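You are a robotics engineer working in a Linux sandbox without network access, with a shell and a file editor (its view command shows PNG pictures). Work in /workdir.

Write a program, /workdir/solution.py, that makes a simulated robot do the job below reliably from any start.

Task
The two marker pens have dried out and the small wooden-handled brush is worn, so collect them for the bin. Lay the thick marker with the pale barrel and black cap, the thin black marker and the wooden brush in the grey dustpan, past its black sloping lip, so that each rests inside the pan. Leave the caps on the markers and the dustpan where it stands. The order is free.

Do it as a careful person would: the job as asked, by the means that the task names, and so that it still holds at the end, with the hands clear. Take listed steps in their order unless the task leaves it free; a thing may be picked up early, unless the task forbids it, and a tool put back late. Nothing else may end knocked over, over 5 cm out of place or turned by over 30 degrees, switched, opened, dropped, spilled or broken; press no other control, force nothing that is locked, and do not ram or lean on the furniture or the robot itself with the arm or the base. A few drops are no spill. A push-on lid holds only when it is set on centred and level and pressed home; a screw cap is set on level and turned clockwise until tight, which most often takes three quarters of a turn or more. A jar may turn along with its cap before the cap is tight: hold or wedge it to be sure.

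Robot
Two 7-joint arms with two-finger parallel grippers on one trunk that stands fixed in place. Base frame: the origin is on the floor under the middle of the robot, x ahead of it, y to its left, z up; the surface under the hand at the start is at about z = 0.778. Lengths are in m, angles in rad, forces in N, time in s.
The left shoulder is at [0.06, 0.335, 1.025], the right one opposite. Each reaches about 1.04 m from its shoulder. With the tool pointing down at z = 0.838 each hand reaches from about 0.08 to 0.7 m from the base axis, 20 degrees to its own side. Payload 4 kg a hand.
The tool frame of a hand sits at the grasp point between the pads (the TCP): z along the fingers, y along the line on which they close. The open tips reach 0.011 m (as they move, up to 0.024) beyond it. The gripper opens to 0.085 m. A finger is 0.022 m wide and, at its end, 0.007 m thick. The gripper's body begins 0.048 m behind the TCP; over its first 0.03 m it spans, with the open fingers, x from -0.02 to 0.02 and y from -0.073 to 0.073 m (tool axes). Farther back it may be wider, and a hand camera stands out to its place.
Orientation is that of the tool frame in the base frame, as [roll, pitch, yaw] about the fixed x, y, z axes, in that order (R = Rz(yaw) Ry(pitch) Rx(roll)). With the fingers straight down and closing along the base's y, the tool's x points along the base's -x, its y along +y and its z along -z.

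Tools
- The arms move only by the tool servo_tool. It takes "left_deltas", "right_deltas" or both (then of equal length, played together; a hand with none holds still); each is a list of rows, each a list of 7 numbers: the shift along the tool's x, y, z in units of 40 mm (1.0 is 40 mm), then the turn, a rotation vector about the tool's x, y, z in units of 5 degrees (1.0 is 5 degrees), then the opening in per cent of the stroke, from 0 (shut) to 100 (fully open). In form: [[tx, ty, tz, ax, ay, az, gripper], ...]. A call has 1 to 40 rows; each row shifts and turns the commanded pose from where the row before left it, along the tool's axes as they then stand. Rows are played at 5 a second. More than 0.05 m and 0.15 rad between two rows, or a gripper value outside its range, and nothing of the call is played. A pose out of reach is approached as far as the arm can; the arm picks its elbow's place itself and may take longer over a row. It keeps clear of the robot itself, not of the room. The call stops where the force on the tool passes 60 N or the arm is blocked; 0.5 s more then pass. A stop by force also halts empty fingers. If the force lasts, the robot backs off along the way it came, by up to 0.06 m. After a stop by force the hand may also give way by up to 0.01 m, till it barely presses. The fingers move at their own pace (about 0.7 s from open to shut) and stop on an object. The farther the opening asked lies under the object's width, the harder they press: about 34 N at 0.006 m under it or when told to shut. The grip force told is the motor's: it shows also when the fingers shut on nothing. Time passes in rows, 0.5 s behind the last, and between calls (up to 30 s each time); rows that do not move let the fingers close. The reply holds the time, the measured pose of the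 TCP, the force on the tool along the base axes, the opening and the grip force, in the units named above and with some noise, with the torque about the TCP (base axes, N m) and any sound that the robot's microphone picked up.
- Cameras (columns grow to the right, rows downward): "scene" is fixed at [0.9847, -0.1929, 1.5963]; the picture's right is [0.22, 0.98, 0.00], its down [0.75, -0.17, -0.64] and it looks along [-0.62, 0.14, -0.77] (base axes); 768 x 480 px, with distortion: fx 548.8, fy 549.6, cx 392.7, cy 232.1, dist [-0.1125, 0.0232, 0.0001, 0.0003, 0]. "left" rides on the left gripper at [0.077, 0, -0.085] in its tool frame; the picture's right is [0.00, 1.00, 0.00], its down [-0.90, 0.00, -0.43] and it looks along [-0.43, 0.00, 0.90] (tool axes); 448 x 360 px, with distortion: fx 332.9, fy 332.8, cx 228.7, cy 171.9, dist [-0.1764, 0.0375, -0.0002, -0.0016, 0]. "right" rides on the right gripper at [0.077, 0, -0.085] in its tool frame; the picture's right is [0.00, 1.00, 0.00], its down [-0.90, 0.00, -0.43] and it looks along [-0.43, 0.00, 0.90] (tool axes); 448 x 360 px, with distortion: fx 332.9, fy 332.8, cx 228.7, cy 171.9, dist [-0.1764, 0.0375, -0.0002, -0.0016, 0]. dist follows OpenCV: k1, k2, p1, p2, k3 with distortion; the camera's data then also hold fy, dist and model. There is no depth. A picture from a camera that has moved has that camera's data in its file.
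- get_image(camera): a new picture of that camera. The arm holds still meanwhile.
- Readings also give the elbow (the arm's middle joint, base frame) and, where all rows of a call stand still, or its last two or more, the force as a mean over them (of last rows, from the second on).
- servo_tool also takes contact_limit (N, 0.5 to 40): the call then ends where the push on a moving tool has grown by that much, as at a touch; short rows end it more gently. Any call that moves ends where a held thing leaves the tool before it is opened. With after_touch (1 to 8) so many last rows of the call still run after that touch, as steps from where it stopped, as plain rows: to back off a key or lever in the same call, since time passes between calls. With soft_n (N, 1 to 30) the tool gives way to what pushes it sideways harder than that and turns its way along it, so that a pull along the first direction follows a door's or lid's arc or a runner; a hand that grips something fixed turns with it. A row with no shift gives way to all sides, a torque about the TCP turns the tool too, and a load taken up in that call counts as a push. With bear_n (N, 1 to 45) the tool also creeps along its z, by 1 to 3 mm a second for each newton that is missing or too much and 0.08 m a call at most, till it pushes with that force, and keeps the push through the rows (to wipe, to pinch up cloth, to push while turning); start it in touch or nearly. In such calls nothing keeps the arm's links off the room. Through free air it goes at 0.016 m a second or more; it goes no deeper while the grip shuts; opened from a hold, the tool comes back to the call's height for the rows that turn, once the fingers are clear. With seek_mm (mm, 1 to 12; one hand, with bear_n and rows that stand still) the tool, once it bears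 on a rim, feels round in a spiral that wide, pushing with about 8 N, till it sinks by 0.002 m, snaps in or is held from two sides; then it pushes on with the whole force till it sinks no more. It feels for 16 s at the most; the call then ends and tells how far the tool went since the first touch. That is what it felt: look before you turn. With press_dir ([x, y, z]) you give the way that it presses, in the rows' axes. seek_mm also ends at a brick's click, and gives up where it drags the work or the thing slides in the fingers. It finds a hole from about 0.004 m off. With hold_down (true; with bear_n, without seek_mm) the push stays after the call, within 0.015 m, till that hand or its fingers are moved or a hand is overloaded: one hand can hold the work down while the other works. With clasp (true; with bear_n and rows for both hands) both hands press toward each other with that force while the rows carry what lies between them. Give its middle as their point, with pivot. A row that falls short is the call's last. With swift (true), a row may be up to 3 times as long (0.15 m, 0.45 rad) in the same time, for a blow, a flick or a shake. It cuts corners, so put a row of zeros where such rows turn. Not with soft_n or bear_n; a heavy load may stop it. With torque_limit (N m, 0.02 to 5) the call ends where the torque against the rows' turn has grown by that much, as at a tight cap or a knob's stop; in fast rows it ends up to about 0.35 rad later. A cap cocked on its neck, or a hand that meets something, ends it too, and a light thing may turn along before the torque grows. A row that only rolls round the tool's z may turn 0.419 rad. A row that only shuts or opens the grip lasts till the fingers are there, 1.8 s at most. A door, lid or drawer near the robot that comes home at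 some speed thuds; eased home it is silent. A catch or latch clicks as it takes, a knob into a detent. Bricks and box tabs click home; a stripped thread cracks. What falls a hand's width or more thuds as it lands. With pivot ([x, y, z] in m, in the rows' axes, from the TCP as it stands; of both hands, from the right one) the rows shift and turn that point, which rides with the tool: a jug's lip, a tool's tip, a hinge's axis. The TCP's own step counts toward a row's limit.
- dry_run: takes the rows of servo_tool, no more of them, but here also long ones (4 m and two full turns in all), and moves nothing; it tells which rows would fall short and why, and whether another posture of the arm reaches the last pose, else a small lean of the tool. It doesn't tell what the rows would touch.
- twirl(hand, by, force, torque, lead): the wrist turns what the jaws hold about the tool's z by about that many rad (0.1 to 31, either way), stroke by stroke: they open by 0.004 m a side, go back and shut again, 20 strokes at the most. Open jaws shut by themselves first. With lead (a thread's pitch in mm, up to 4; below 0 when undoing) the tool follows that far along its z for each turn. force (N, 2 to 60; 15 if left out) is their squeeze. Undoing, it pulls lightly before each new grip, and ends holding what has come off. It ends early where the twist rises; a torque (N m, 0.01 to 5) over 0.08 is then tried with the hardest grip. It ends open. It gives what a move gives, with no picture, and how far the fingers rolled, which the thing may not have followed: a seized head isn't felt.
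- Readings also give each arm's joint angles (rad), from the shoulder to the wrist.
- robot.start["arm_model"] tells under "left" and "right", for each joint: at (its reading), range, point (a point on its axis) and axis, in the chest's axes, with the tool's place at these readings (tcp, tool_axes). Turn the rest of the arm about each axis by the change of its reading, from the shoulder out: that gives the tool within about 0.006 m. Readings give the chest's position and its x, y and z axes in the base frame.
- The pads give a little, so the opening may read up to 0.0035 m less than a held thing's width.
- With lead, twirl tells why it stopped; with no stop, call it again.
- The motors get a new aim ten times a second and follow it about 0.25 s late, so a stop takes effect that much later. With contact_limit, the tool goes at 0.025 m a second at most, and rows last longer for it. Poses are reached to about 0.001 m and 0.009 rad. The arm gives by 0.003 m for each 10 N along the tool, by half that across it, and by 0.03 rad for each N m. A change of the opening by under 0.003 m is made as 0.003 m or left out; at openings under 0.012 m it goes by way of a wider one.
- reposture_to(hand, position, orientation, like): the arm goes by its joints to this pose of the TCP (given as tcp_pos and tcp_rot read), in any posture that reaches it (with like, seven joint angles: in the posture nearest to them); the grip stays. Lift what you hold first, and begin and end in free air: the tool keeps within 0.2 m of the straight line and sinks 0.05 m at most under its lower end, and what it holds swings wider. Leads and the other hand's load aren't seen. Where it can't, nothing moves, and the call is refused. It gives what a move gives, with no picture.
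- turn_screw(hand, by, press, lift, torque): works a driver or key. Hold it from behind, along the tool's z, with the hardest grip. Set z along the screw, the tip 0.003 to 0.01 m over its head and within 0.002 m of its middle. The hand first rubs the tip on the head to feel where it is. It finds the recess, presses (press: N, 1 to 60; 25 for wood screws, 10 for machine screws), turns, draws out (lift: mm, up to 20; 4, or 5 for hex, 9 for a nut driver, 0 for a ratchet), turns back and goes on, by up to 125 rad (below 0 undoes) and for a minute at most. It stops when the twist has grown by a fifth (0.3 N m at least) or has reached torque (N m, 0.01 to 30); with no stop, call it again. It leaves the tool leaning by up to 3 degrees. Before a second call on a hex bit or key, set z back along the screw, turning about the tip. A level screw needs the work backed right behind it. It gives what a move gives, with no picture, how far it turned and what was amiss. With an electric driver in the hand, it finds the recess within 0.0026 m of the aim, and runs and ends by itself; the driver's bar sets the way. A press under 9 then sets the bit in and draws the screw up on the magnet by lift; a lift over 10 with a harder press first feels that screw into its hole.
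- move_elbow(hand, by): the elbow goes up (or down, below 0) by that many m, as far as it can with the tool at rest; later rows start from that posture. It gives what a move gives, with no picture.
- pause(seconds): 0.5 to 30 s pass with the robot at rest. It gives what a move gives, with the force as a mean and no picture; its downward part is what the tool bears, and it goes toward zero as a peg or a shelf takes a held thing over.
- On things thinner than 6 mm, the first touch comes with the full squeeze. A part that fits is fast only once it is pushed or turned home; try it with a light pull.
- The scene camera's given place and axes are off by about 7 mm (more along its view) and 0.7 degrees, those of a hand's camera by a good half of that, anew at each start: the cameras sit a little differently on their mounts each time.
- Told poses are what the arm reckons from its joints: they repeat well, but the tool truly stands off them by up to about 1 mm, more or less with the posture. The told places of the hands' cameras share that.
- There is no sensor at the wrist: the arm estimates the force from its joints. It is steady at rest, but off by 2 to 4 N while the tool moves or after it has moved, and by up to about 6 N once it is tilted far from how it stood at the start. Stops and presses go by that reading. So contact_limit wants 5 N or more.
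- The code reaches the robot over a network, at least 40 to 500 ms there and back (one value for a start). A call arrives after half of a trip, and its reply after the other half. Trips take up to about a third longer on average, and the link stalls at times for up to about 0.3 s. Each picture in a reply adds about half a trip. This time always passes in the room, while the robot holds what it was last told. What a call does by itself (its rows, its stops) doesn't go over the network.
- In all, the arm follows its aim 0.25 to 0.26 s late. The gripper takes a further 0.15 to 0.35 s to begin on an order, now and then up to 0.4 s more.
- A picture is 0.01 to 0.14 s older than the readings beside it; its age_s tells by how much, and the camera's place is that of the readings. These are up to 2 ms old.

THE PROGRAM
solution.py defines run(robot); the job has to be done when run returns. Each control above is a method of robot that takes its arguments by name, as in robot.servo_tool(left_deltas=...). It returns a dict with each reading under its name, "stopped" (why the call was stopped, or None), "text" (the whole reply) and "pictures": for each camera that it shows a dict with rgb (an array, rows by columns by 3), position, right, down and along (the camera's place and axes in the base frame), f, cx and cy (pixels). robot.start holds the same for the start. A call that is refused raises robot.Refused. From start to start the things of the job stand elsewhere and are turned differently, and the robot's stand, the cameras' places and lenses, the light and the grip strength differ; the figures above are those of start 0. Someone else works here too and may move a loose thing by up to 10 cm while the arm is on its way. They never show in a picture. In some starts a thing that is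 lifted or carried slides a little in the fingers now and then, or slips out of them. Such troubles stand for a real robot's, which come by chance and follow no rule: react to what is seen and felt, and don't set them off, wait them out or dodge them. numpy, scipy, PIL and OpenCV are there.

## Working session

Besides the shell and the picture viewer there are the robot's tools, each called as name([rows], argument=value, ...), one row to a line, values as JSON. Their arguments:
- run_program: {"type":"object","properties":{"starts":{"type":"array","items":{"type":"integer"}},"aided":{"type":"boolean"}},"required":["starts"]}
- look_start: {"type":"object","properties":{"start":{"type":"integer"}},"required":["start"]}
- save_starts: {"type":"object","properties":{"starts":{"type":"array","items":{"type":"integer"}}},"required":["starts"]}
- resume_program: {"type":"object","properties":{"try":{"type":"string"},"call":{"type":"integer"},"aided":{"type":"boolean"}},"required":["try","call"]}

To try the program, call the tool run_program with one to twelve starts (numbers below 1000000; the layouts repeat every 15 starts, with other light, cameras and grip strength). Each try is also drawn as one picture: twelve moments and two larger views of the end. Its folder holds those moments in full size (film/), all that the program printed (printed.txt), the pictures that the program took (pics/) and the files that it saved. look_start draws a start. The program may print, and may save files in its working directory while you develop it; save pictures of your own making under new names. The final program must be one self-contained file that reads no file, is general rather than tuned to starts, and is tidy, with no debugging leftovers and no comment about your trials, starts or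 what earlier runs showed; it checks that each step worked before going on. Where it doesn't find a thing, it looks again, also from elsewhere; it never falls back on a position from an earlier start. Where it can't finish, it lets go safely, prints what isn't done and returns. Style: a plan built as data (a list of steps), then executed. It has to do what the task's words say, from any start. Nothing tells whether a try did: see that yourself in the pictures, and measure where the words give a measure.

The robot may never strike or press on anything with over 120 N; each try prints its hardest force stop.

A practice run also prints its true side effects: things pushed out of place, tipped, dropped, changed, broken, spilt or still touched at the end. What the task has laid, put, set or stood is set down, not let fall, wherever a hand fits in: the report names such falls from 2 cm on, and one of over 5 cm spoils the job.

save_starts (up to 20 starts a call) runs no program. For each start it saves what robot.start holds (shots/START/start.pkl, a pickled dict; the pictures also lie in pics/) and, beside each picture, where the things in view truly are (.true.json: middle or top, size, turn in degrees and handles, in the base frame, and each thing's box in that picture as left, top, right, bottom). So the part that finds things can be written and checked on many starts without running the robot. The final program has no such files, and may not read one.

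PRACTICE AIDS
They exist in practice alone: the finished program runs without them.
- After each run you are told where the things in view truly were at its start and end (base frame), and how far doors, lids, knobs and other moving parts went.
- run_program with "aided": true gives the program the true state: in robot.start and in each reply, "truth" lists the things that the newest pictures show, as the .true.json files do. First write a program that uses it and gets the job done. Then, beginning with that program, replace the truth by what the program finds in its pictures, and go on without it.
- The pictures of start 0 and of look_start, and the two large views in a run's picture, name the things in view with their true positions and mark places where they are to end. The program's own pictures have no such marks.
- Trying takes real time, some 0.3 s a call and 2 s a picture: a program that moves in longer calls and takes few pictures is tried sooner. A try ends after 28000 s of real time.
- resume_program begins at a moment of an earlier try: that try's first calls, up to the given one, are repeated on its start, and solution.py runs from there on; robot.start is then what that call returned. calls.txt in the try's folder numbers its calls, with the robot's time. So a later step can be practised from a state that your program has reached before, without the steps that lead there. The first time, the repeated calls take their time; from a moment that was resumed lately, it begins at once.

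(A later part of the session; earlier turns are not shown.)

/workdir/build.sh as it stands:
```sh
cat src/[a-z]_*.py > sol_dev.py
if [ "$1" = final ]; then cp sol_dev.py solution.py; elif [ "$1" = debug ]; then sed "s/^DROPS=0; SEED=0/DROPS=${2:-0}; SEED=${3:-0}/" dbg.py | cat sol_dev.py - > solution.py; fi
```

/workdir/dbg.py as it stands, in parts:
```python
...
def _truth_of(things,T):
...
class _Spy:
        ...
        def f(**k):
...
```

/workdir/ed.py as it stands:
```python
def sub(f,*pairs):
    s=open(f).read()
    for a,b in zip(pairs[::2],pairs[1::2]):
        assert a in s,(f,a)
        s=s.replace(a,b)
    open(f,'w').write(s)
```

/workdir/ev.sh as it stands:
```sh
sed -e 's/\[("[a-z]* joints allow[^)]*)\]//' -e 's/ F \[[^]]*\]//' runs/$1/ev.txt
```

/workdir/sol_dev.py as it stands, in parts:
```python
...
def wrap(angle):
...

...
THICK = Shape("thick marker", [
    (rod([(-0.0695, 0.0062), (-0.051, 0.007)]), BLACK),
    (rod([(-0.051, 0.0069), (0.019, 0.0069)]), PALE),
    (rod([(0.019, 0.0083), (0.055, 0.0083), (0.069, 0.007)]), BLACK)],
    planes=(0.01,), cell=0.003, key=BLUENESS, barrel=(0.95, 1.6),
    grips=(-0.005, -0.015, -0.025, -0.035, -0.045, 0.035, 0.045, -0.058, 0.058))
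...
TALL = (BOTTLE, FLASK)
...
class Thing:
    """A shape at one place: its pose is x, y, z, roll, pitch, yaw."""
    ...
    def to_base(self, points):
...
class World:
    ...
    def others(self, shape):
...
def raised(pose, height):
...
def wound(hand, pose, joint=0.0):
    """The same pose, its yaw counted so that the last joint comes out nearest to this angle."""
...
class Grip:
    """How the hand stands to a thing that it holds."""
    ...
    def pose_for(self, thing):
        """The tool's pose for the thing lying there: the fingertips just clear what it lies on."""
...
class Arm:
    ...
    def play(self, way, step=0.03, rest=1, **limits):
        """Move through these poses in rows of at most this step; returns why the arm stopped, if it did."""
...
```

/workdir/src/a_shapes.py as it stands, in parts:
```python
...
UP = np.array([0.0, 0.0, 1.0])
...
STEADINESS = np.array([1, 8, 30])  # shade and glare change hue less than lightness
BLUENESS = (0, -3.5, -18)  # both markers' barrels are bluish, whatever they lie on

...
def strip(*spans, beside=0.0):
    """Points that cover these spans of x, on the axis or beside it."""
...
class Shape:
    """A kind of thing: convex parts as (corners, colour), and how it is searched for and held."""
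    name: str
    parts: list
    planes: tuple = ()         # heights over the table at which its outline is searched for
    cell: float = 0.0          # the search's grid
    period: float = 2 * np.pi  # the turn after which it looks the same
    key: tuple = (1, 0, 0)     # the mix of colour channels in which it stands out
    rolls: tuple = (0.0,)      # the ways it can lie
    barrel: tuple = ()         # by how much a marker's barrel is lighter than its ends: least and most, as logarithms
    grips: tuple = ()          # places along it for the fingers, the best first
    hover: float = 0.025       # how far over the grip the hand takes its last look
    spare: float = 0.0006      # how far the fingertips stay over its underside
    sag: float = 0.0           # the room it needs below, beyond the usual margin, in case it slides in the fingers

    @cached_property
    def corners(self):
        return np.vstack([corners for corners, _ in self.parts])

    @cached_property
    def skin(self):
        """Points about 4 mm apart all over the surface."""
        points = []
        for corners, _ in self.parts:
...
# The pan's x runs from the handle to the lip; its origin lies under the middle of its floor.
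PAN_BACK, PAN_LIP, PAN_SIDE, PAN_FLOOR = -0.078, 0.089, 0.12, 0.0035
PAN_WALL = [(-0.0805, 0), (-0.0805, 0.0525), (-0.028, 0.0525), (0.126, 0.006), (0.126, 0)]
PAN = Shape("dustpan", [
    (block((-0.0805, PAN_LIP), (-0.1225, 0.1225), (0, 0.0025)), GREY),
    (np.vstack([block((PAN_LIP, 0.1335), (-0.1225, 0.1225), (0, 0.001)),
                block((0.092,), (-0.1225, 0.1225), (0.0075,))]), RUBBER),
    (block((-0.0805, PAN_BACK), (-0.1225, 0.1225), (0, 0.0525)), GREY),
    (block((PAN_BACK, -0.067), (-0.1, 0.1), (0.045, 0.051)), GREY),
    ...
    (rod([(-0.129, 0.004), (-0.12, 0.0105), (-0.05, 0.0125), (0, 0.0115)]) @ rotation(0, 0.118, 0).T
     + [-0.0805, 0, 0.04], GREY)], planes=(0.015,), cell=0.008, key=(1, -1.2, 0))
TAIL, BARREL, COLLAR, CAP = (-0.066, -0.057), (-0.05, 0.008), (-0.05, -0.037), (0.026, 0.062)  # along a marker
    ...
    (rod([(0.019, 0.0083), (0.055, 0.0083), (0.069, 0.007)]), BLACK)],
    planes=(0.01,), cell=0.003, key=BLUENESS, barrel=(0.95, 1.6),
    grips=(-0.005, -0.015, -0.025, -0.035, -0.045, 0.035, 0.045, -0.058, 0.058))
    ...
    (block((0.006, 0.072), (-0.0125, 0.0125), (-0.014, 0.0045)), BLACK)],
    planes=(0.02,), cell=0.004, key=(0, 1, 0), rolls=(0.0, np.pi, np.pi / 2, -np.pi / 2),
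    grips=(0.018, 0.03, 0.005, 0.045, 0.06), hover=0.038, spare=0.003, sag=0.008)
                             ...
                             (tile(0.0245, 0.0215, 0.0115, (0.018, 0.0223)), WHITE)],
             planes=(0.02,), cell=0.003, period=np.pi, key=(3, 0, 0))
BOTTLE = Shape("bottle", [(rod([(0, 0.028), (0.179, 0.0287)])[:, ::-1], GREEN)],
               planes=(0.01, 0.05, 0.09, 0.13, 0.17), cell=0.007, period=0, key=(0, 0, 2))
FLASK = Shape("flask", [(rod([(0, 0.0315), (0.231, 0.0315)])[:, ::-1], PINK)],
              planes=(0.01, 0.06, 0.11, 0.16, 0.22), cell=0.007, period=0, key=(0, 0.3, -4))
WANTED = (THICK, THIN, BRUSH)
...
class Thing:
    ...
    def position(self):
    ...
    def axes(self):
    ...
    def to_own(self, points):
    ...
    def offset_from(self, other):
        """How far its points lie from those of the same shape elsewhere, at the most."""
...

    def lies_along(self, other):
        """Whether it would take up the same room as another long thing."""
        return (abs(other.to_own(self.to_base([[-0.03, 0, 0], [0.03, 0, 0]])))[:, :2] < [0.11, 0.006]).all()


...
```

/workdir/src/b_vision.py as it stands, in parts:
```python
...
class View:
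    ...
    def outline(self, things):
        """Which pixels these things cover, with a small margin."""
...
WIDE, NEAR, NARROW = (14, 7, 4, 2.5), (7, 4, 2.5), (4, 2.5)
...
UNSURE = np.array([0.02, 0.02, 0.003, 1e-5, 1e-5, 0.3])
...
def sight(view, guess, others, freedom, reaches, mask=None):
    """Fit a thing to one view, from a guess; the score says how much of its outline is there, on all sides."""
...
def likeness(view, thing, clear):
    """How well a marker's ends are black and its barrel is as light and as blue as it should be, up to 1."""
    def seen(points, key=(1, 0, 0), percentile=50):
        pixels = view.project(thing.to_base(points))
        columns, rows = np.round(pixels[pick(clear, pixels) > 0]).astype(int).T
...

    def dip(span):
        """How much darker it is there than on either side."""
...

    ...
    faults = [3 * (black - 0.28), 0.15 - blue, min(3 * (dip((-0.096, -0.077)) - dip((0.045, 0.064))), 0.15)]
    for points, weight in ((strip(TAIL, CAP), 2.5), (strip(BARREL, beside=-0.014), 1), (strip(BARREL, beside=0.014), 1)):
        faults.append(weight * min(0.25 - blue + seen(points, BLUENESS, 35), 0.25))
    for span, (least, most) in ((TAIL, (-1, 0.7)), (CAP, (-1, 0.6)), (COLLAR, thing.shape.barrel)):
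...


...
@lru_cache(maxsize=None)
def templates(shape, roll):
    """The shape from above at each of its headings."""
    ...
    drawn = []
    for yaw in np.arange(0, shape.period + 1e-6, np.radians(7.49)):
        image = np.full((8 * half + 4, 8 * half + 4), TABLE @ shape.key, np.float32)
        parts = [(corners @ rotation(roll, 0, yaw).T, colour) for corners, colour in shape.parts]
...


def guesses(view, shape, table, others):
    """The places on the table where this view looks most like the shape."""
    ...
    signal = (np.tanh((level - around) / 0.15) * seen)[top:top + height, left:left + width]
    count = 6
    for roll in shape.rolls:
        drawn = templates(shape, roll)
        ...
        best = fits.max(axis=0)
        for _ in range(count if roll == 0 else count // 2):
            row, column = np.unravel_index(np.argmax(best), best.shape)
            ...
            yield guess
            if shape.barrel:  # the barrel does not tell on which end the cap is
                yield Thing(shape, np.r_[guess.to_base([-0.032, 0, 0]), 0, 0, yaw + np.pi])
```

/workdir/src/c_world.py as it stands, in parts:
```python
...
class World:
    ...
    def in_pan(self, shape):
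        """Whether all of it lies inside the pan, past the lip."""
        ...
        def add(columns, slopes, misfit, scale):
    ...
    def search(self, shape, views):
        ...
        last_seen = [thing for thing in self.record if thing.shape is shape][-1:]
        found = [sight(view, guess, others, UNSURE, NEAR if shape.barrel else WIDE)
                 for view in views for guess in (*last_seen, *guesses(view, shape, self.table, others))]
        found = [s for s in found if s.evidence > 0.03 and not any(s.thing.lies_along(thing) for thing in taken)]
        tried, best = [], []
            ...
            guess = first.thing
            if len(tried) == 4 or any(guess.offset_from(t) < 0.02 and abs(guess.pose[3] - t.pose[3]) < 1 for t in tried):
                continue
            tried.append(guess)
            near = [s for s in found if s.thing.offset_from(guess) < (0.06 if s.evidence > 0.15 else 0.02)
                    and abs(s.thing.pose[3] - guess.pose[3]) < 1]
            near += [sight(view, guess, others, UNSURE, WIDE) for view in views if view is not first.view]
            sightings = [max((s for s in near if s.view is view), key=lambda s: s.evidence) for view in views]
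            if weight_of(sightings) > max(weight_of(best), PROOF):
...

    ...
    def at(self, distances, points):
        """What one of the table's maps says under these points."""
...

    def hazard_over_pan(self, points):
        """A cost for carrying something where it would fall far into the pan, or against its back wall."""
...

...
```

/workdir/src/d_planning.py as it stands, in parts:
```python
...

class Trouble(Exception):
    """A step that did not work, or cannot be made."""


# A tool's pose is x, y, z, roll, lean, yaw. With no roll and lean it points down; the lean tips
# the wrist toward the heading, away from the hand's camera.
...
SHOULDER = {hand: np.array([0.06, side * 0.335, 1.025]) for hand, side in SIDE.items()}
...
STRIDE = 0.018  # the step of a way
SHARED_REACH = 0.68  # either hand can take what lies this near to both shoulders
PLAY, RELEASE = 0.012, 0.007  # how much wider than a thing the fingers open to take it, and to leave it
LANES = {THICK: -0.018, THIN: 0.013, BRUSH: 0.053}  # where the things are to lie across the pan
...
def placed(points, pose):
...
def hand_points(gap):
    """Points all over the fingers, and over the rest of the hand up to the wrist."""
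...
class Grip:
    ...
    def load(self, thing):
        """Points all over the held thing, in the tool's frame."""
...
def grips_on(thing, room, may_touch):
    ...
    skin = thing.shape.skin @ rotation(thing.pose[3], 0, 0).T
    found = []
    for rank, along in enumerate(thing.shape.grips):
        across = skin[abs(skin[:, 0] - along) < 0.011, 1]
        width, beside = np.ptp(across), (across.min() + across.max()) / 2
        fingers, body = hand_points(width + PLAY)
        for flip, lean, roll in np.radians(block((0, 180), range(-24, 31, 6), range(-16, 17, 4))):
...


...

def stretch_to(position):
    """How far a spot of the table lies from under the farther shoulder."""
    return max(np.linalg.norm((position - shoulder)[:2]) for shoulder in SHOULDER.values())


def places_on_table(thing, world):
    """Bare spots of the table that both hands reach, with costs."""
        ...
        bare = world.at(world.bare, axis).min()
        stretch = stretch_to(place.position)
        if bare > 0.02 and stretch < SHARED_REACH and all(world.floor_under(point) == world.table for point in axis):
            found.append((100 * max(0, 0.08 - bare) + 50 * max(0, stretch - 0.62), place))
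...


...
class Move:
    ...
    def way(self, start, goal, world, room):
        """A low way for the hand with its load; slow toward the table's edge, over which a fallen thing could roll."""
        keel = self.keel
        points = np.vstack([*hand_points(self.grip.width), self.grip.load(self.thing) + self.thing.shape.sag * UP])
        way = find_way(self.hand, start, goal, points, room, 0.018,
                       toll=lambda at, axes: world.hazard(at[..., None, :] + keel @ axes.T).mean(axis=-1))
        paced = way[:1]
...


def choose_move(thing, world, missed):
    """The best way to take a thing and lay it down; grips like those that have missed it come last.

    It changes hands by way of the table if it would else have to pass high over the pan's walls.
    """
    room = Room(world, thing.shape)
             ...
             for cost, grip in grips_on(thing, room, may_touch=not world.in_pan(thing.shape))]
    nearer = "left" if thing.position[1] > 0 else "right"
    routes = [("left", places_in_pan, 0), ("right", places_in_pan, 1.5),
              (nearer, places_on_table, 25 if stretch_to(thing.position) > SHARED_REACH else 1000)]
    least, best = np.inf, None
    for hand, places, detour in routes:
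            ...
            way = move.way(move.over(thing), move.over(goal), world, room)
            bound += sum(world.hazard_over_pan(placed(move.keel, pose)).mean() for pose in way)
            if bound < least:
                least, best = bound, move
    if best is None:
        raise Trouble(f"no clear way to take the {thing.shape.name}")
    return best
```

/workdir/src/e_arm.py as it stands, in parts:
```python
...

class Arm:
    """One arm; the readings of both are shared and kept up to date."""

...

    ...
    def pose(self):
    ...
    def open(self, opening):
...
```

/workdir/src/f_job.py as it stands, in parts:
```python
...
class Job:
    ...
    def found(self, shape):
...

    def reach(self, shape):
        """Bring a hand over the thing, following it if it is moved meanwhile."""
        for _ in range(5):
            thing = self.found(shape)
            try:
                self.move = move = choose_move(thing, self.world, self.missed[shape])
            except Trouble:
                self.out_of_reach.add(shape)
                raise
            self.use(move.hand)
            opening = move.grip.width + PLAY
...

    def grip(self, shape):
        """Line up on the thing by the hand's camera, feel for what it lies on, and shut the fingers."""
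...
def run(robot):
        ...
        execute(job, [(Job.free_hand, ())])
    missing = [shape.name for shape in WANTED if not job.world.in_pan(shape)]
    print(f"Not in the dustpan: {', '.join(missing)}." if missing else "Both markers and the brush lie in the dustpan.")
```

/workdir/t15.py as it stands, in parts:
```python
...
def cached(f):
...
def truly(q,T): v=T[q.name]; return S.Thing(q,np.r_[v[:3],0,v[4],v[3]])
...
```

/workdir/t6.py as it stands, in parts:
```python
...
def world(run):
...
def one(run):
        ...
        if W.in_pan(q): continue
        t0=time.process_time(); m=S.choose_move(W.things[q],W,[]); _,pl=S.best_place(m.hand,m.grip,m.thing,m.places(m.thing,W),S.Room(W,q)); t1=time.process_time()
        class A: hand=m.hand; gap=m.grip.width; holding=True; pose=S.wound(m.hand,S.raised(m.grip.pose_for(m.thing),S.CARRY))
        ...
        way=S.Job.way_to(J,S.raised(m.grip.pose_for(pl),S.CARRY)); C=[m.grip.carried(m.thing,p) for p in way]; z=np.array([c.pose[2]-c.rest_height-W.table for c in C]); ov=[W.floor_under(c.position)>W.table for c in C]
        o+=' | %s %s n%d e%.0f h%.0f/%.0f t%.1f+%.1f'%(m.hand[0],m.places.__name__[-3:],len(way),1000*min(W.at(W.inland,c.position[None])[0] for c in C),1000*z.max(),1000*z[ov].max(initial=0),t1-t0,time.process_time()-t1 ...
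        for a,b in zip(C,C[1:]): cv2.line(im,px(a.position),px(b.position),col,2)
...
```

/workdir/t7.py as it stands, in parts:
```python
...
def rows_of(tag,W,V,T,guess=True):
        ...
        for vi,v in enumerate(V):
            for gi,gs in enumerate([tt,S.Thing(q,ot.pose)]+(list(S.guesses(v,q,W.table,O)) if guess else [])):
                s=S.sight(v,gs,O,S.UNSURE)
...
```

View /workdir/v/a.png

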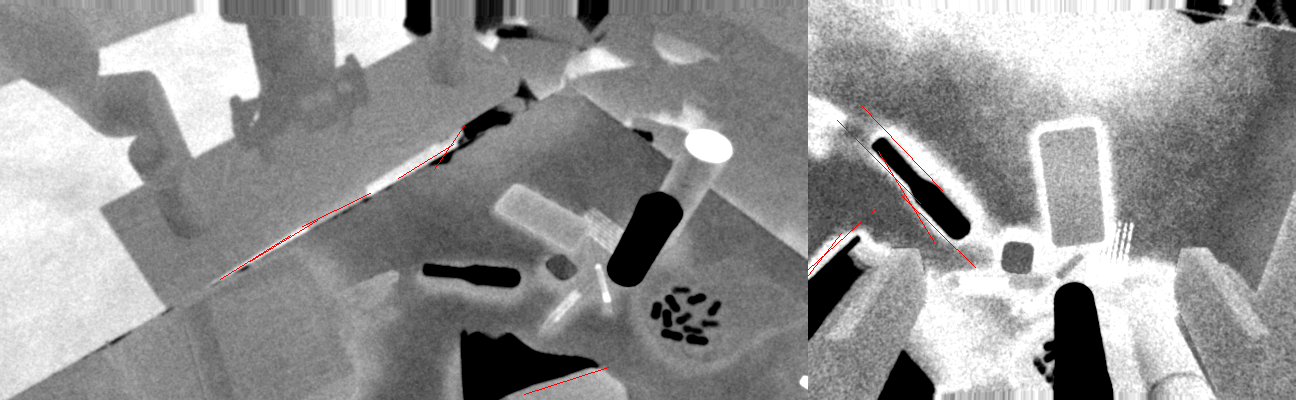

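```bash
cd /workdir && python - <<'EOF'
from ed import sub
sub('src/a_shapes.py','''BLUENESS = (0, -3.5, -18)  # both markers' barrels are bluish, whatever they lie on''','''LIGHTNESS = (1, 0, 0)
BLUENESS = (0, -3.5, -18)  # both markers' barrels are bluish, whatever they lie on''',
'''    key: tuple = (1, 0, 0)     # the mix of colour channels in which it stands out''','''    keys: tuple = (LIGHTNESS,)  # the mixes of colour channels in which it stands out''',
'key=(1, -1.2, 0)','keys=((1, -1.2, 0),)','key=BLUENESS','keys=(LIGHTNESS, BLUENESS)','key=(0, 1, 0)','keys=((0, 1, 0),)','key=(3, 0, 0)','keys=((3, 0, 0),)','key=(0, 0, 2)','keys=((0, 0, 2),)','key=(0, 0.3, -4)','keys=((0, 0.3, -4),)')
s=open('src/a_shapes.py').read()
import re
a=s.index('    planes: tuple'); b=s.index('    @cached_property')
blk=''.join((lambda c,m:c.rstrip().ljust(30)+'  # '+m+'\n')(*l.split('# ',1)) if '#' in l else l+'\n' for l in s[a:b].splitlines())
open('src/a_shapes.py','w').write(s[:a]+blk+s[b:])
sub('src/b_vision.py','def templates(shape, roll):','def templates(shape, key, roll):','templates(shape, roll)','templates(shape, key, roll)','shape.key','key','def guesses(view, shape, table, others):','def guesses(view, shape, key, table, others):','key=(1, 0, 0), percentile','key=LIGHTNESS, percentile',
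'''    count = 6
''','','range(count if roll == 0 else count // 2)','range(6 if roll == 0 else 3)','''            if shape.barrel:  # the barrel does''','''            if key is BLUENESS:  # the barrel does''',
'''    for points, weight in ((strip(TAIL, CAP), 2.5), (strip(BARREL, beside=-0.014), 1), (strip(BARREL, beside=0.014), 1)):
''','''    surroundings = (strip(TAIL, CAP), strip(BARREL, beside=-0.014), strip(BARREL, beside=0.014))
    for points, weight in zip(surroundings, (2.5, 1, 1)):
''')
sub('src/c_world.py','''        found = [sight(view, guess, others, UNSURE, NEAR if shape.barrel else WIDE)
                 for view in views for guess in (*last_seen, *guesses(view, shape, self.table, others))]
''','''        found = []
        for view in views:
            likely = last_seen + [guess for key in shape.keys for guess in guesses(view, shape, key, self.table, others)]
            found += [sight(view, guess, others, UNSURE, NEAR if shape.barrel else WIDE) for guess in likely]
''','''            if len(tried) == 4 or any(guess.offset_from(t) < 0.02 and abs(guess.pose[3] - t.pose[3]) < 1 for t in tried):
''','''            if len(tried) == 4 or any(guess.lies_like(other, 0.02) for other in tried):
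''','''            near = [s for s in found if s.thing.offset_from(guess) < (0.06 if s.evidence > 0.15 else 0.02)
                    and abs(s.thing.pose[3] - guess.pose[3]) < 1]
''','''            near = [s for s in found if s.thing.lies_like(guess, 0.06 if s.evidence > 0.15 else 0.02)]
''')
sub('src/c_world.py','''            likely = last_seen + [guess for key in shape.keys for guess in guesses(view, shape, key, self.table, others)]
            found += [sight(view, guess, others, UNSURE, NEAR if shape.barrel else WIDE) for guess in likely]
''','''            fresh = [guess for key in shape.keys for guess in guesses(view, shape, key, self.table, others)]
            found += [sight(view, guess, others, UNSURE, NEAR if shape.barrel else WIDE) for guess in last_seen + fresh]
''')
sub('src/a_shapes.py','''    def lies_along(self, other):''','''    def lies_like(self, other, tolerance):
        return self.offset_from(other) < tolerance and abs(self.pose[3] - other.pose[3]) < 1

    def lies_along(self, other):''')
s=open('src/c_world.py').read(); s=s[:s.index('    def hazard_over_pan')]+'''    def hazard_over_pan(self, shape, keel):
        """A cost for holding a thing, its underside along these points, where a fall at the pan would end badly.

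        That is a far fall into the pan, one against its back wall, where no finger fits behind it,
        or one onto a sloping side wall, down which a marker could roll off the table.
        """
        pan = self.things[PAN]
        x, y, z = np.moveaxis(pan.to_own(keel), -1, 0)
        inside = (PAN_BACK - 0.015 < x) & (x < PAN_LIP + 0.03) & (abs(y) < PAN_SIDE + 0.015)
        cost = inside * (np.interp(z, [0.04, 0.05, 0.054, 0.1], [0, 1, 14, 18]) + np.interp(x, [-0.05, -0.025], [12, 0]))
        if shape.barrel:
            on_slope = (abs(x - 0.05) < 0.08) & (abs(abs(y) - PAN_SIDE) < 0.025)
            cost += 45 * (on_slope & (self.at(self.inland, keel + 0.18 * pan.axes[:, 0]) == 0))
        return cost.mean(axis=-1)

    def hazard(self, shape, keel):
        """The same, with a cost for where it would fall off the table or among other things."""
        cost = (np.interp(self.at(self.inland, keel), [0, 0.04, 0.08, 0.14], [30, 9, 2, 0])
                + np.interp(self.at(self.uncluttered, keel), [0, 0.013, 0.033], [25, 4, 0])
                + np.interp(self.at(self.bare, keel), [0, 0.05], [1.5, 0]))
        return cost.mean(axis=-1) + self.hazard_over_pan(shape, keel)
'''
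open('src/c_world.py','w').write(s)
sub('src/d_planning.py','''        keel = self.keel
        points = np.vstack([*hand_points(self.grip.width), self.grip.load(self.thing) + self.thing.shape.sag * UP])
''','''        shape, keel = self.thing.shape, self.keel
        points = np.vstack([*hand_points(self.grip.width), self.grip.load(self.thing) + shape.sag * UP])
''','world.hazard(at[..., None, :] + keel @ axes.T).mean(axis=-1))','world.hazard(shape, at[..., None, :] + keel @ axes.T))',
'''def choose_move(thing, world, missed):
    """The best way to take a thing and lay it down; grips like those that have missed it come last.

    It changes hands by way of the table if it would else have to pass high over the pan's walls.
    """''','''def choose_move(thing, world, missed=(), may_pass_on=True):
    """The cheapest way to take a thing and lay it down: (cost, move or None).

    Grips like those that have missed it come last. It is passed on to the other hand, by way of
    the table, if that hand can bring it into the pan much better.
    """''','''    nearer = "left" if thing.position[1] > 0 else "right"
    routes = [("left", places_in_pan, 0), ("right", places_in_pan, 1.5),
              (nearer, places_on_table, 25 if stretch_to(thing.position) > SHARED_REACH else 1000)]
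''','''    routes = [("left", places_in_pan, 0), ("right", places_in_pan, 1.5)]
    if may_pass_on:
        routes.append(("left" if thing.position[1] > 0 else "right", places_on_table, 18))
''','''            bound += sum(world.hazard_over_pan(placed(move.keel, pose)).mean() for pose in way)
''','''            bound += sum(world.hazard_over_pan(thing.shape, placed(move.keel, pose)) for pose in way)
            if places is places_on_table:
                bound += choose_move(goal, world, may_pass_on=False)[0]
''','''    if best is None:
        raise Trouble(f"no clear way to take the {thing.shape.name}")
    return best
''','''    return least, best
''','''def stretch_to(position):
    """How far a spot of the table lies from under the farther shoulder."""
    return max(np.linalg.norm((position - shoulder)[:2]) for shoulder in SHOULDER.values())


''','','''        stretch = stretch_to(place.position)
        if bare > 0.02 and stretch < SHARED_REACH and''','''        stretch = max(np.hypot(x - shoulder[0], y - shoulder[1]) for shoulder in SHOULDER.values())
        if bare > 0.02 and stretch < 0.68 and''','''SHARED_REACH = 0.68  # either hand can take what lies this near to both shoulders
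''','','''class Trouble(Exception):
    """A step that did not work, or cannot be made."""


''','')
sub('src/e_arm.py','class Arm:','''class Trouble(Exception):
    """A step that did not work, or cannot be made."""


class Arm:''')
sub('src/f_job.py','''            thing = self.found(shape)
            try:
                self.move = move = choose_move(thing, self.world, self.missed[shape])
            except Trouble:
                self.out_of_reach.add(shape)
                raise
''','''            self.move = move = self.choose(shape)
''','''    def reach(self, shape):''','''    def choose(self, shape):
        """The best move for a thing; if there is none, what has strayed from its lane is to be laid anew."""
        _, move = choose_move(self.found(shape), self.world, self.missed[shape])
        if move is None:
            self.out_of_reach.add(shape)
            self.laid -= {other for other in self.done
                          if abs(self.found(PAN).to_own(self.found(other).position)[0] - LANES[other]) > 0.01}
            raise Trouble(f"there is no clear way to take the {shape.name} and lay it down")
        return move

    def reach(self, shape):''')
sub('t6.py','m=S.choose_move(W.things[q],W,[]);','c,m=S.choose_move(W.things[q],W,[]);',"' | %s %s n%d","' | c%.0f %s %s n%d",'(m.hand[0],','(c,m.hand[0],')
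EOF
sh build.sh; python t6.py 2>&1 | tail -16 | cut -c1-200
```

```text
011_start105 | c34 r pan n26 e192 h53/53 t6.4+0.1 | c40 l ble n15 e227 h35/0 t5.6+0.2 | c14 l pan n18 e181 h50/50 t3.7+0.1 | c5 r pan n23 e128 h46/45 t1.4+0.1
011_start106 | c2 l pan n20 e168 h35/35 t1.0+0.3 | c13 l pan n24 e192 h39/36 t0.6+0.2 | c2 l pan n31 e168 h35/35 t0.9+0.3
011_start107 | c4 l pan n22 e120 h44/44 t1.1+0.2 | c6 l pan n32 e109 h38/37 t0.8+0.3 | c1 l pan n21 e96 h41/41 t0.7+0.1
011_start108 | c1 l pan n23 e152 h40/40 t0.9+0.3 | c8 l pan n33 e133 h59/35 t0.8+0.3 | c0 l pan n16 e128 h35/35 t0.6+0.1
011_start109 | c10 r pan n35 e163 h46/46 t1.7+0.3 | c17 l pan n40 e144 h73/49 t0.9+0.4 | c2 r pan n36 e128 h40/37 t2.9+0.2
009_start110 | c3 l pan n24 e152 h44/44 t0.8+0.1 | c7 l pan n22 e184 h44/42 t0.8+0.3 | c1 l pan n23 e197 h41/41 t0.8+0.3
009_start111 | c2 l pan n23 e152 h38/36 t1.0+0.3 | c12 l pan n28 e152 h39/36 t0.6+0.2 | c1 l pan n20 e155 h35/35 t0.8+0.2
011_start112 | c21 r pan n34 e166 h58/40 t1.6+0.2 | c22 l pan n45 e158 h56/38 t0.6+0.2 | c3 r pan n42 e141 h83/38 t3.0+0.1
011_start113 | c91 l pan n24 e134 h61/60 t2.0+0.1 | c79 l pan n34 e102 h63/60 t1.8+0.2 | c5 l pan n24 e61 h53/48 t0.7+0.1
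011_start102 | c9 r pan n38 e131 h58/43 t1.7+0.3 | c17 r pan n50 e126 h44/40 t1.5+0.4 | c4 r pan n37 e134 h57/44 t2.9+0.2
009_start103 | c2 l pan n26 e144 h40/40 t1.0+0.3 | c7 l pan n32 e128 h35/35 t0.8+0.4 | c0 l pan n17 e144 h35/35 t0.6+0.1
009_start104 | c24 l ble n15 e248 h35/0 t2.9+0.2 | c3 r pan n27 e152 h108/38 t1.2+0.1 | c32 l ble n14 e248 h40/0 t2.9+0.2 | c3 r pan n29 e144 h107/39 t1.9+0.1 | c2 r pan n32 e166 h98/41 t3.1+0.1
016_start120 | c8 r pan n26 e184 h50/50 t2.9+0.1 | c17 l pan n28 e176 h48/48 t1.5+0.2 | c3 r pan n23 e128 h44/43 t1.3+0.1
017_start129 | c2 l pan n24 e120 h39/36 t0.9+0.2 | c5 l pan n32 e115 h44/35 t0.8+0.3 | c0 l pan n19 e112 h35/35 t0.6+0.1
017_start130 | c1 l pan n22 e152 h40/40 t0.8+0.1 | c6 l pan n25 e184 h43/37 t0.8+0.3 | c1 l pan n15 e205 h41/35 t0.7+0.1
017_start131 | c3 l pan n20 e157 h35/35 t1.0+0.3 | c15 l pan n59 e152 h41/36 t1.2+0.8 | c1 l pan n13 e158 h35/35 t0.6+0.1
```

View /workdir/v/a.png

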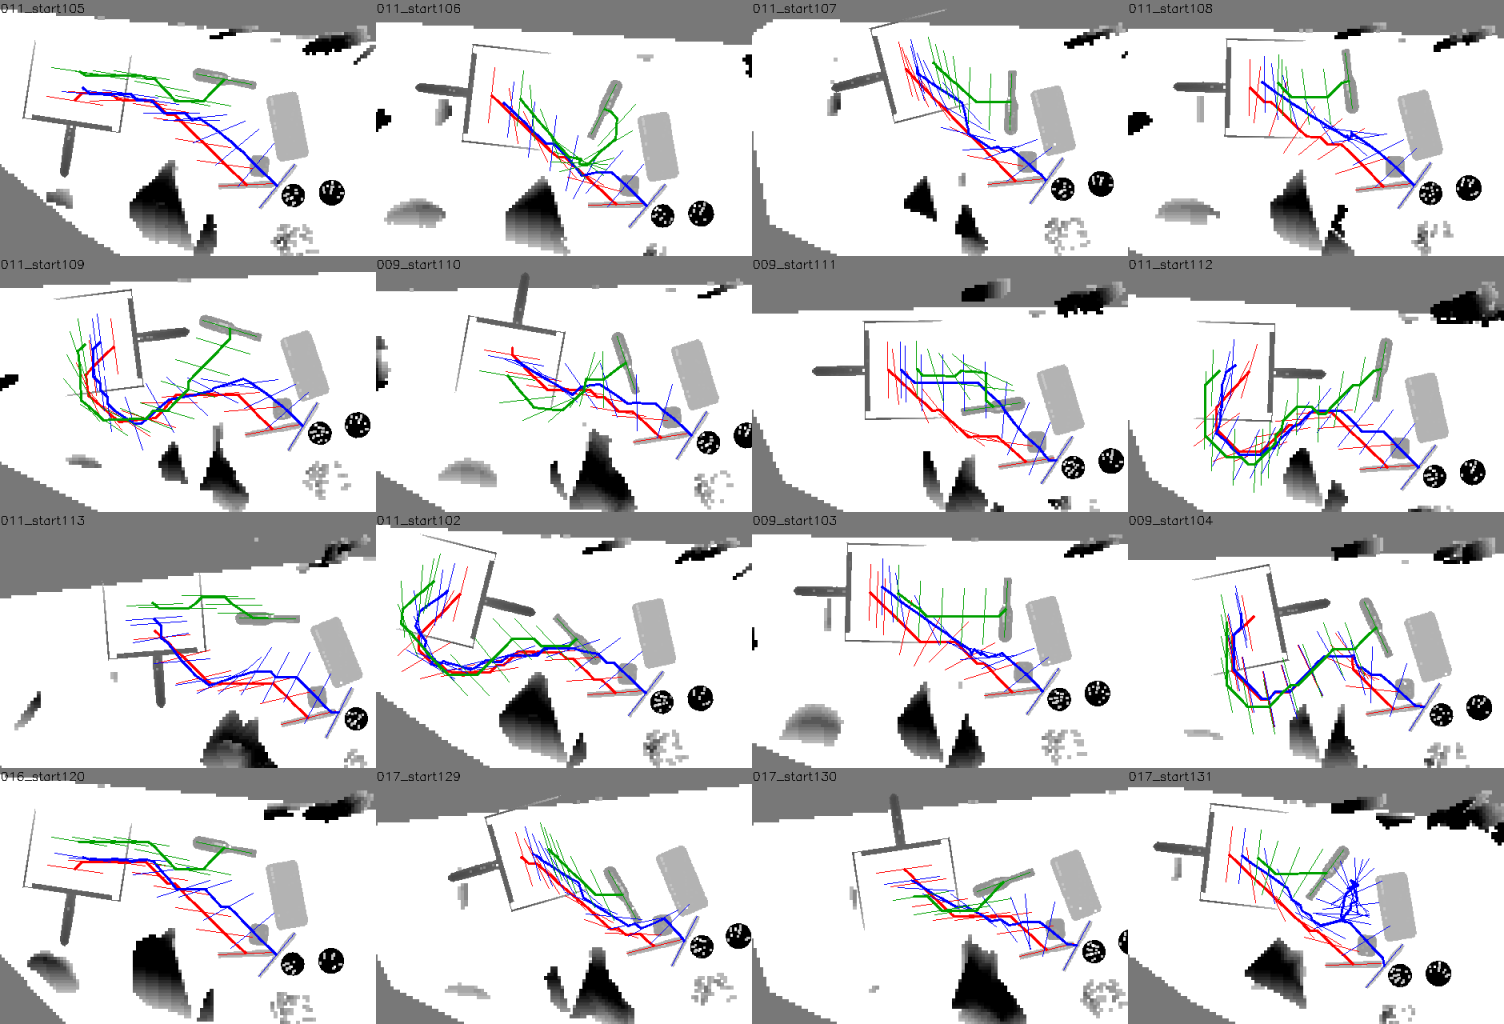

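```bash
cd /workdir && for r in runs/023_*; do echo -n "${r#runs/}: "; sh ev.sh ${r#runs/} | grep "truly t" | awk '{s=$0; sub(/^ *[0-9.]* *truly/,"",s); if(s!=l)printf "%s |", s; l=s}'; echo; done | cut -c1-220; sh ev.sh 023_start150 | grep "servo.*TEST\|CARRY\|LIFT" | cut -c1-80 | head -12; grep -n "" runs/023_start150/calls.txt | sed -n 18,28p
```

```text
023_start150:  thick [-7 -6 11] -89 p-1 | thin  [ 41 -43  10] 81 p-0 |
023_start154:  thick [-24 184   7] 144 p-2 | thick [ 38 259   7] 145 p-2 | thin  [32 38  9] 90 p-0 |
023_start157:  thick [-24  -1  11] -105 p-1 | thin  [ 24 198   5] -118 p-0 | thin  [120  83  10] -126 p-3 |
023_start158:  thick [ 11 -47  11] -87 p-1 | thin  [-115 -281   37] -69 p-2 |
023_start162:  thin  [118 170   6] 148 p-1 | thin  [14  0 10] 89 p-1 | thick [ 73 142  22] -110 p-14 | thick [-16  25  11] -88 p-2 |
023_start164:  thick [ 77 208   8] 149 p1 | thick [164  80   8] 86 p1 | thin  [-290  227    5] -109 p-0 | thin  [ 82 195   5] -103 p-0 |
023_start173:  thick [-132 -248    8] -101 p-0 | thick [   2 -173   60] -101 p-0 | thin  [11 -1  9] -91 p-2 |
  58.9 LIFT thick marker call 24
  61.1 CARRY thick marker call 25
  70.6      servo r 3 [0.4508, -0.3633, 0.8469] g 0.0228 0.0 q [-0.7, 0.6, -0.7,
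 141.6 LIFT thick marker call 57
 143.9 CARRY thick marker call 58
 195.6 LIFT thin marker call 80
 197.8 CARRY thin marker call 81
 207.1      servo l 3 [0.4324, -0.2731, 0.8476] g 0.0184 0.1 q [1.0, 1.2, 0.4, 0
 290.0 LIFT thin marker call 114
 292.3 CARRY thin marker call 115
 343.0 LIFT brush call 136
 345.2 CARRY brush call 137
18:18 49.0 s servo_tool
19:19 49.3 s get_image
20:20 50.8 s servo_tool
21:21 55.6 s servo_tool
22:22 56.8 s servo_tool
23:23 58.9 s servo_tool
24:24 61.1 s servo_tool
25:25 65.0 s servo_tool
26:26 65.4 s get_image
27:27 69.1 s servo_tool
28:28 70.6 s servo_tool
```

```bash
cd /workdir && cat > exp.py <<'EOF'

def run(robot):
    rd=dict(robot.start); arm=Arm(robot,'right',rd); arm.opening=0; T={}
    def truth():
        _truth_of(robot.get_image(camera='scene')['truth'],T); _truth_of(robot.get_image(camera='right')['truth'],T)
        return [Thing(q,np.r_[T[q.name][:3],0,T[q.name][4] if q is THICK else 0,T[q.name][3]]) if q.name in T else None for q in (PAN,THICK)]
    P,t=truth(); table=P.pose[2]
    for x,y in CASES:
        g=min((Grip(-.005,0,.0133,f,0,0) for f in (0,np.pi)),key=lambda g:abs(wrap(g.pose_for(t)[5]-arm.pose[5])))
        if not arm.holding:
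            p=wound('right',g.pose_for(t)); arm.open(.028); arm.play([raised(p,.1)]); arm.play([raised(p,.001)],.01); arm.open(0)
        arm.play([np.r_[arm.pose[:2],table+.12,arm.pose[3:]]])
        yaw=min((P.pose[5]+np.pi/2,P.pose[5]-np.pi/2),key=lambda a:abs(wrap(a-t.pose[5])))
        p=wound('right',g.pose_for(Thing(THICK,np.r_[P.to_base([x,y,np.interp(x,[-.028,.126],[.0525,.006])+.02]),0,0,yaw])))
        arm.play([raised(p,.04),p]); h=arm.holding; arm.open(.023); arm.play([raised(p,.15)],rest=10); T.pop('thick marker'); P,t=truth()
        print(x,y,h,t and (np.round(1000*P.to_own(t.position)),round(np.degrees(wrap(t.pose[5]-P.pose[5])))))
        if not t or t.pose[2]<table: break
EOF
mk(){ (cat sol_dev.py; sed '/^DROPS/,$d' dbg.py; cat exp.py; echo "CASES=$1") > solution.py; }; mk "[(.06,-.08),(.06,-.11),(.06,-.17),(.06,-.15),(.06,-.13),(.03,-.16),(.03,-.135)]"
```

```text
(no output)
```

resume_program(try="023_start150", call=24, aided=true)

```text
start 150: the program ran to its end; ended at 165 s after 48 calls; force stops 0; side effects: marker thick on the floor; marker thick/cap on the floor; picture: runs/024_start150/film.png
truly, at the start (base frame, m): thick marker middle [0.664, 0.07, 0.793], turned 2.0 degrees; dustpan top [0.437, -0.348, 0.79], turned 172.0 degrees; thin marker middle [0.67, 0.148, 0.791], turned -128.0 degrees; suede brush middle [0.399, 0.02, 0.799], turned -101.0 degrees; bottle cap middle [0.688, 0.19, 0.957], turned -95.0 degrees; flask cap middle [0.681, 0.286, 0.99], turned -95.0 degrees; mobile phone middle [0.517, 0.176, 0.79], turned -79.0 degrees; earbud case lid middle [0.615, 0.106, 0.803], turned to -0.0 degrees (shut 0.0, open 105.0); drinking bottle middle [0.688, 0.19, 0.871], turned -95.0 degrees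; earbud case middle [0.615, 0.106, 0.792], turned -95.0 degrees; dustpan middle [0.474, -0.354, 0.817], turned 172.0 degrees; thin marker cap middle [0.631, 0.18, 0.792], turned -128.0 degrees; vacuum flask middle [0.681, 0.286, 0.882], turned -95.0 degrees; thick marker cap middle [0.662, 0.119, 0.794], turned 2.0 degrees; single boot upper from beside the row middle [0.714, -0.106, 0.839]; peanut middle [0.768, 0.164, 0.792], turned -65.0 degrees
truly, at the end (base frame, m): thick marker middle [1.078, -0.598, 0.013], turned 123.0 degrees; dustpan top [0.437, -0.348, 0.79], turned 172.0 degrees; thin marker middle [0.67, 0.148, 0.791], turned -128.0 degrees; suede brush middle [0.399, 0.02, 0.799], turned -101.0 degrees; dustpan middle [0.474, -0.354, 0.817], turned 172.0 degrees; single boot upper from beside the row middle [0.714, -0.106, 0.839]; earbud case lid middle [0.615, 0.106, 0.803], turned to -0.0 degrees (shut 0.0, open 105.0); tie cord middle [0.588, -0.545, 0.779]; earbud case middle [0.615, 0.106, 0.792], turned -95.0 degrees
truly, parts that move: earbud case lid turns from 0 (shut) to 105 (open) degrees: -0 at the start, -0 to -0 on the way, -0 at the end
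0.06 -0.08 True (array([114., -62.,  13.]), -32)
0.06 -0.11 True (array([169., -33.,   9.]), -42)
0.06 -0.17 True (array([ 102., -182.,    8.]), -139)
0.06 -0.15 True (array([ 129., -164.,    8.]), -165)
0.06 -0.13 True None
```

```bash
cd /workdir && python - <<'EOF'
from ed import sub
sub('src/c_world.py','''        cost = inside * (np.interp(z, [0.04, 0.05, 0.054, 0.1], [0, 1, 14, 18]) + np.interp(x, [-0.05, -0.025], [12, 0]))
        if shape.barrel:
            on_slope = (abs(x - 0.05) < 0.08) & (abs(abs(y) - PAN_SIDE) < 0.025)
            cost += 45 * (on_slope & (self.at(self.inland, keel + 0.18 * pan.axes[:, 0]) == 0))
        return cost.mean(axis=-1)
''','''        on_slope = (abs(x - 0.05) < 0.08) & (abs(abs(y) - PAN_SIDE) < 0.025)
        rolls_off = bool(shape.barrel) and self.at(self.inland, pan.to_base([PAN_FRONT, 0, 0])) < 0.015
        cost = np.interp(z, [0.04, 0.05, 0.054, 0.1], [0, 1, 14, 18]) + np.interp(x, [-0.05, -0.025], [12, 0])
        return (inside * cost + on_slope * rolls_off * 45).mean(axis=-1)
''','''        or one onto a sloping side wall, down which a marker could roll off the table.''','''        or one onto a sloping side wall, down which a marker rolls to the lip, where the table may end.''','0.1335','PAN_FRONT')
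sub('src/a_shapes.py','PAN_BACK, PAN_LIP, PAN_SIDE, PAN_FLOOR = -0.078, 0.089, 0.12, 0.0035','PAN_BACK, PAN_LIP, PAN_FRONT, PAN_SIDE, PAN_FLOOR = -0.078, 0.089, 0.1335, 0.12, 0.0035','(PAN_LIP, 0.1335)','(PAN_LIP, PAN_FRONT)')
sub('src/f_job.py','''    missing = [shape.name for shape in WANTED if not job.world.in_pan(shape)]
    print(f"Not in the dustpan: {', '.join(missing)}." if missing else "Both markers and the brush lie in the dustpan.")''','''    for shape in WANTED:
        if not job.world.in_pan(shape):
            print(f"Not done: the {shape.name} is not in the dustpan.")
        elif shape not in job.laid:
            print(f"The {shape.name} lies in the dustpan where it fell or rolled; it could not be laid anew.")
        else:
            print(f"The {shape.name} has been laid in the dustpan.")''')
EOF
sh build.sh; python t6.py 2>&1 | grep "105\|113\|120" | cut -c1-200; time python t17.py 022_ 023_ 017_ 2>&1 | tail -32 | cut -c1-200
```

```text
011_start105 | c3 r pan n26 e144 h43/39 t3.1+0.1 | c15 l pan n29 e152 h43/43 t1.7+0.3 | c3 r pan n23 e128 h46/42 t1.2+0.1
011_start107 | c4 l pan n22 e120 h44/44 t1.1+0.2 | c6 l pan n32 e109 h38/37 t0.9+0.4 | c1 l pan n21 e96 h41/41 t0.7+0.1
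011_start113 | c91 l pan n24 e134 h61/60 t2.3+0.1 | c79 l pan n34 e102 h63/60 t2.1+0.3 | c5 l pan n24 e61 h53/48 t0.9+0.1
016_start120 | c3 r pan n26 e147 h43/39 t3.4+0.1 | c13 l pan n28 e144 h37/37 t1.7+0.3 | c3 r pan n23 e128 h44/43 t1.5+0.1
017_start129 | c2 l pan n24 e120 h39/36 t1.1+0.3 | c5 l pan n32 e115 h44/35 t0.9+0.4 | c0 l pan n19 e112 h35/35 t0.7+0.1
022_143_1 | thin  e-1 w0.00 r0.00*0.00 s0.00*0.00 l0.00*0.00
022_143_2 | thin  e-1 w0.00 r0.00*0.00 s0.00*0.00 l0.00*0.00
022_146_0 | thick e4 w0.46 l0.99*1.00 s0.83*1.00 l0.98*1.00 l0.96*1.00
023_158_2 | thin  e-1 w0.00 l0.00*0.00 s0.00*0.00 l0.00*0.00 l0.00*0.00
023_158_3 | thin  e-1 w0.00 l0.00*0.00 s0.00*0.00 l0.00*0.00 l0.00*0.00
023_158_4 | thick e-1 w0.00 r0.98*1.00 s0.91*1.00 l0.99*1.00 | thin  e-1 w0.00 l0.00*0.00 s0.00*0.00 l0.00*0.00 l0.00*0.00
023_158_5 | thin  e-1 w0.00 l0.00*0.00 s0.00*0.00 l0.00*0.00 l0.00*0.00
023_162_1 | thin  e5 w0.40 s1.00*1.00
023_162_3 | thick e3 w0.49 l0.99*1.00 s0.99*1.00 l0.98*0.30 l0.95*1.00
023_162_5 | thick e7 w0.22 s0.99*1.00
023_164_4 | thin  e6 w0.48 r0.94*1.00 s0.94*1.00
023_173_2 | thick e-1 w0.00 r0.00*0.00 s0.00*0.00 l0.00*0.00
023_173_3 | thick e-1 w0.00 r0.00*0.00 s0.00*0.00 l0.00*0.00
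023_173_4 | thick e-1 w0.00 r0.00*0.00 s0.00*0.00 l0.00*0.00
023_173_5 | thick e-1 w0.00 r0.00*0.00 s0.00*0.00 l0.00*0.00 | thin  e7 w0.34 r0.88*1.00 s0.96*1.00
023_173_6 | thick e-1 w0.00 r0.00*0.00 s0.00*0.00 l0.00*0.00
[[-1.   -0.04  2.23  3.98  7.03]
 [ 0.    0.11  0.77  0.94  0.96]
 [ 0.    0.    0.    0.    0.  ]
 [-1.   -0.11  2.9   5.64  6.85]
 [ 0.    0.17  0.85  1.    1.  ]
 [ 0.    0.    0.    0.    0.05]] 5.641103288517856
real	4m25.322s
user	8m45.394s
sys	0m0.428s
```

```bash
cd /workdir && cat > t23.py <<'EOF'
from t15 import *
def one(f):
    cv2.setNumThreads(1); W,V,T=cached(f); o=[]
    for q in (S.THICK,S.THIN): W.things.pop(q,None)
    for q in (S.THICK,S.THIN):
        t=truly(q,T); ok=[v for v in V if S.sight(v,t,W.others(q),S.UNSURE,S.NARROW).evidence>.1]
        if not ok: continue
        hits=[]
        for v in ok:
            h=''
            for key in q.keys:
                G=[(k,g) for k,g in enumerate(S.guesses(v,q,key,W.table,W.others(q))) if g.offset_from(t)<.04]
                good=[k for k,g in G for s in [S.sight(v,g,W.others(q),S.UNSURE,S.NEAR)] if s.evidence>.1 and s.thing.offset_from(t)<.015]
                h+='%x'%good[0] if good else '~' if G else '-'
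            hits.append(v.camera[0]+':'+h)
        n=sum(c not in '~-' for h in hits for c in h[2:]); o.append((n,f[4:-4].replace('start',''),q.name[:5],np.round(1000*W.things[S.PAN].to_own(t.position)).astype(int),' '.join(hits)))
    return o
R=sum(Pool(2).map(one,sorted(sum((glob.glob('v/c_*'+a+'*') for a in sys.argv[1:] or ['']),[])),1),[])
print(np.bincount([r[0] for r in R]))
for r in sorted(R,key=lambda r:r[0]):
    if r[0]<2: print(*r)
EOF
time python t23.py 2>&1 | head -60 | cut -c1-150
```

```text
[ 2  4 70 47 42 19 15 17 24  1]
0 016_127_5 thin  [32  1 10] r:-- s:--
0 023_158_4 thick [-18   2  14] r:-- s:-- l:--
1 016_124_4 thick [-16  -4  13] r:-- s:-2
1 016_127_7 thin  [34  2 10] r:-- s:-7
1 023_162_5 thick [ 71 140  22] s:-4
1 023_173_5 thin  [-3  2 11] s:-2
real	1m53.122s
user	3m41.907s
sys	0m1.386s
```

```bash
cd /workdir && python - <<'EOF'
from ed import sub
sub('src/b_vision.py','''def guesses(view, shape, key, table, others):
    """The places on the table where this view looks most like the shape."""
    clear = (view.clear & ~view.outline([t for t in others if t.shape in TALL])).astype(np.float32)
''','''def guesses(view, shape, table, others):
    """Where the shape may be in this view; markers stand out less in the pan, so that is searched by itself too."""
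    clear = view.clear & ~view.outline([thing for thing in others if thing.shape in TALL])
    regions = [clear] + [clear & view.outline([thing]) for thing in others if thing.shape is PAN and shape.barrel]
    return [guess for region in regions for key in shape.keys
            for guess in best_matches(view, shape, key, table, region.astype(np.float32))]


def best_matches(view, shape, key, table, clear):
    """The places on the table where the clear part of this view looks most like the shape."""
''')
sub('src/c_world.py','''        found = []
        for view in views:
            fresh = [guess for key in shape.keys for guess in guesses(view, shape, key, self.table, others)]
            found += [sight(view, guess, others, UNSURE, NEAR if shape.barrel else WIDE) for guess in last_seen + fresh]
''','''        found = [sight(view, guess, others, UNSURE, NEAR if shape.barrel else WIDE)
                 for view in views for guess in last_seen + guesses(view, shape, self.table, others)]
''','''            near += [sight(view, guess, others, UNSURE, WIDE) for view in views if view is not first.view]
''','''            near += [sight(view, guess, others, UNSURE, reaches)
                     for view in views if view is not first.view for reaches in (NEAR, WIDE)]
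''')
sub('t23.py','for key in q.keys:','for key in [0]:','q,key,W.table','q,W.table',"h+='%x'%good[0] if good","h+='+'*len(good) if good")
EOF
sh build.sh; time python t23.py 016_127 023_158 016_124 023_162_5 023_173_5 2>&1 | head -60 | cut -c1-150;  python t17.py 146_0 158_4 162_3 127_5 2>&1 | tail -32 | cut -c1-200
```

```text
[]
016_127_5 | thin  e-1 w0.00 r1.00*1.00 s0.99*1.00
022_146_0 | thick e3 w0.46 l0.99*1.00 s0.83*1.00 l0.98*1.00 l0.96*1.00
023_158_4 | thin  e-1 w0.00 l0.00*0.00 s0.00*0.00 l0.00*0.00 l0.00*0.00
023_162_3 | thick e3 w0.49 l0.99*1.00 s0.99*1.00 l0.98*0.30 l0.95*1.00
[[ 1.5   1.73  2.4   2.69  2.76]
 [ 0.46  0.47  0.52  0.73  0.81]
 [ 0.    0.    0.    0.    0.01]
 [-1.   -1.    0.95  5.67  6.85]
 [ 0.    0.    0.41  0.91  0.95]
 [ 0.    0.    0.    0.    0.  ]] 8.025452365249999
real	0m0.381s
user	0m0.502s
sys	0m0.053s
```

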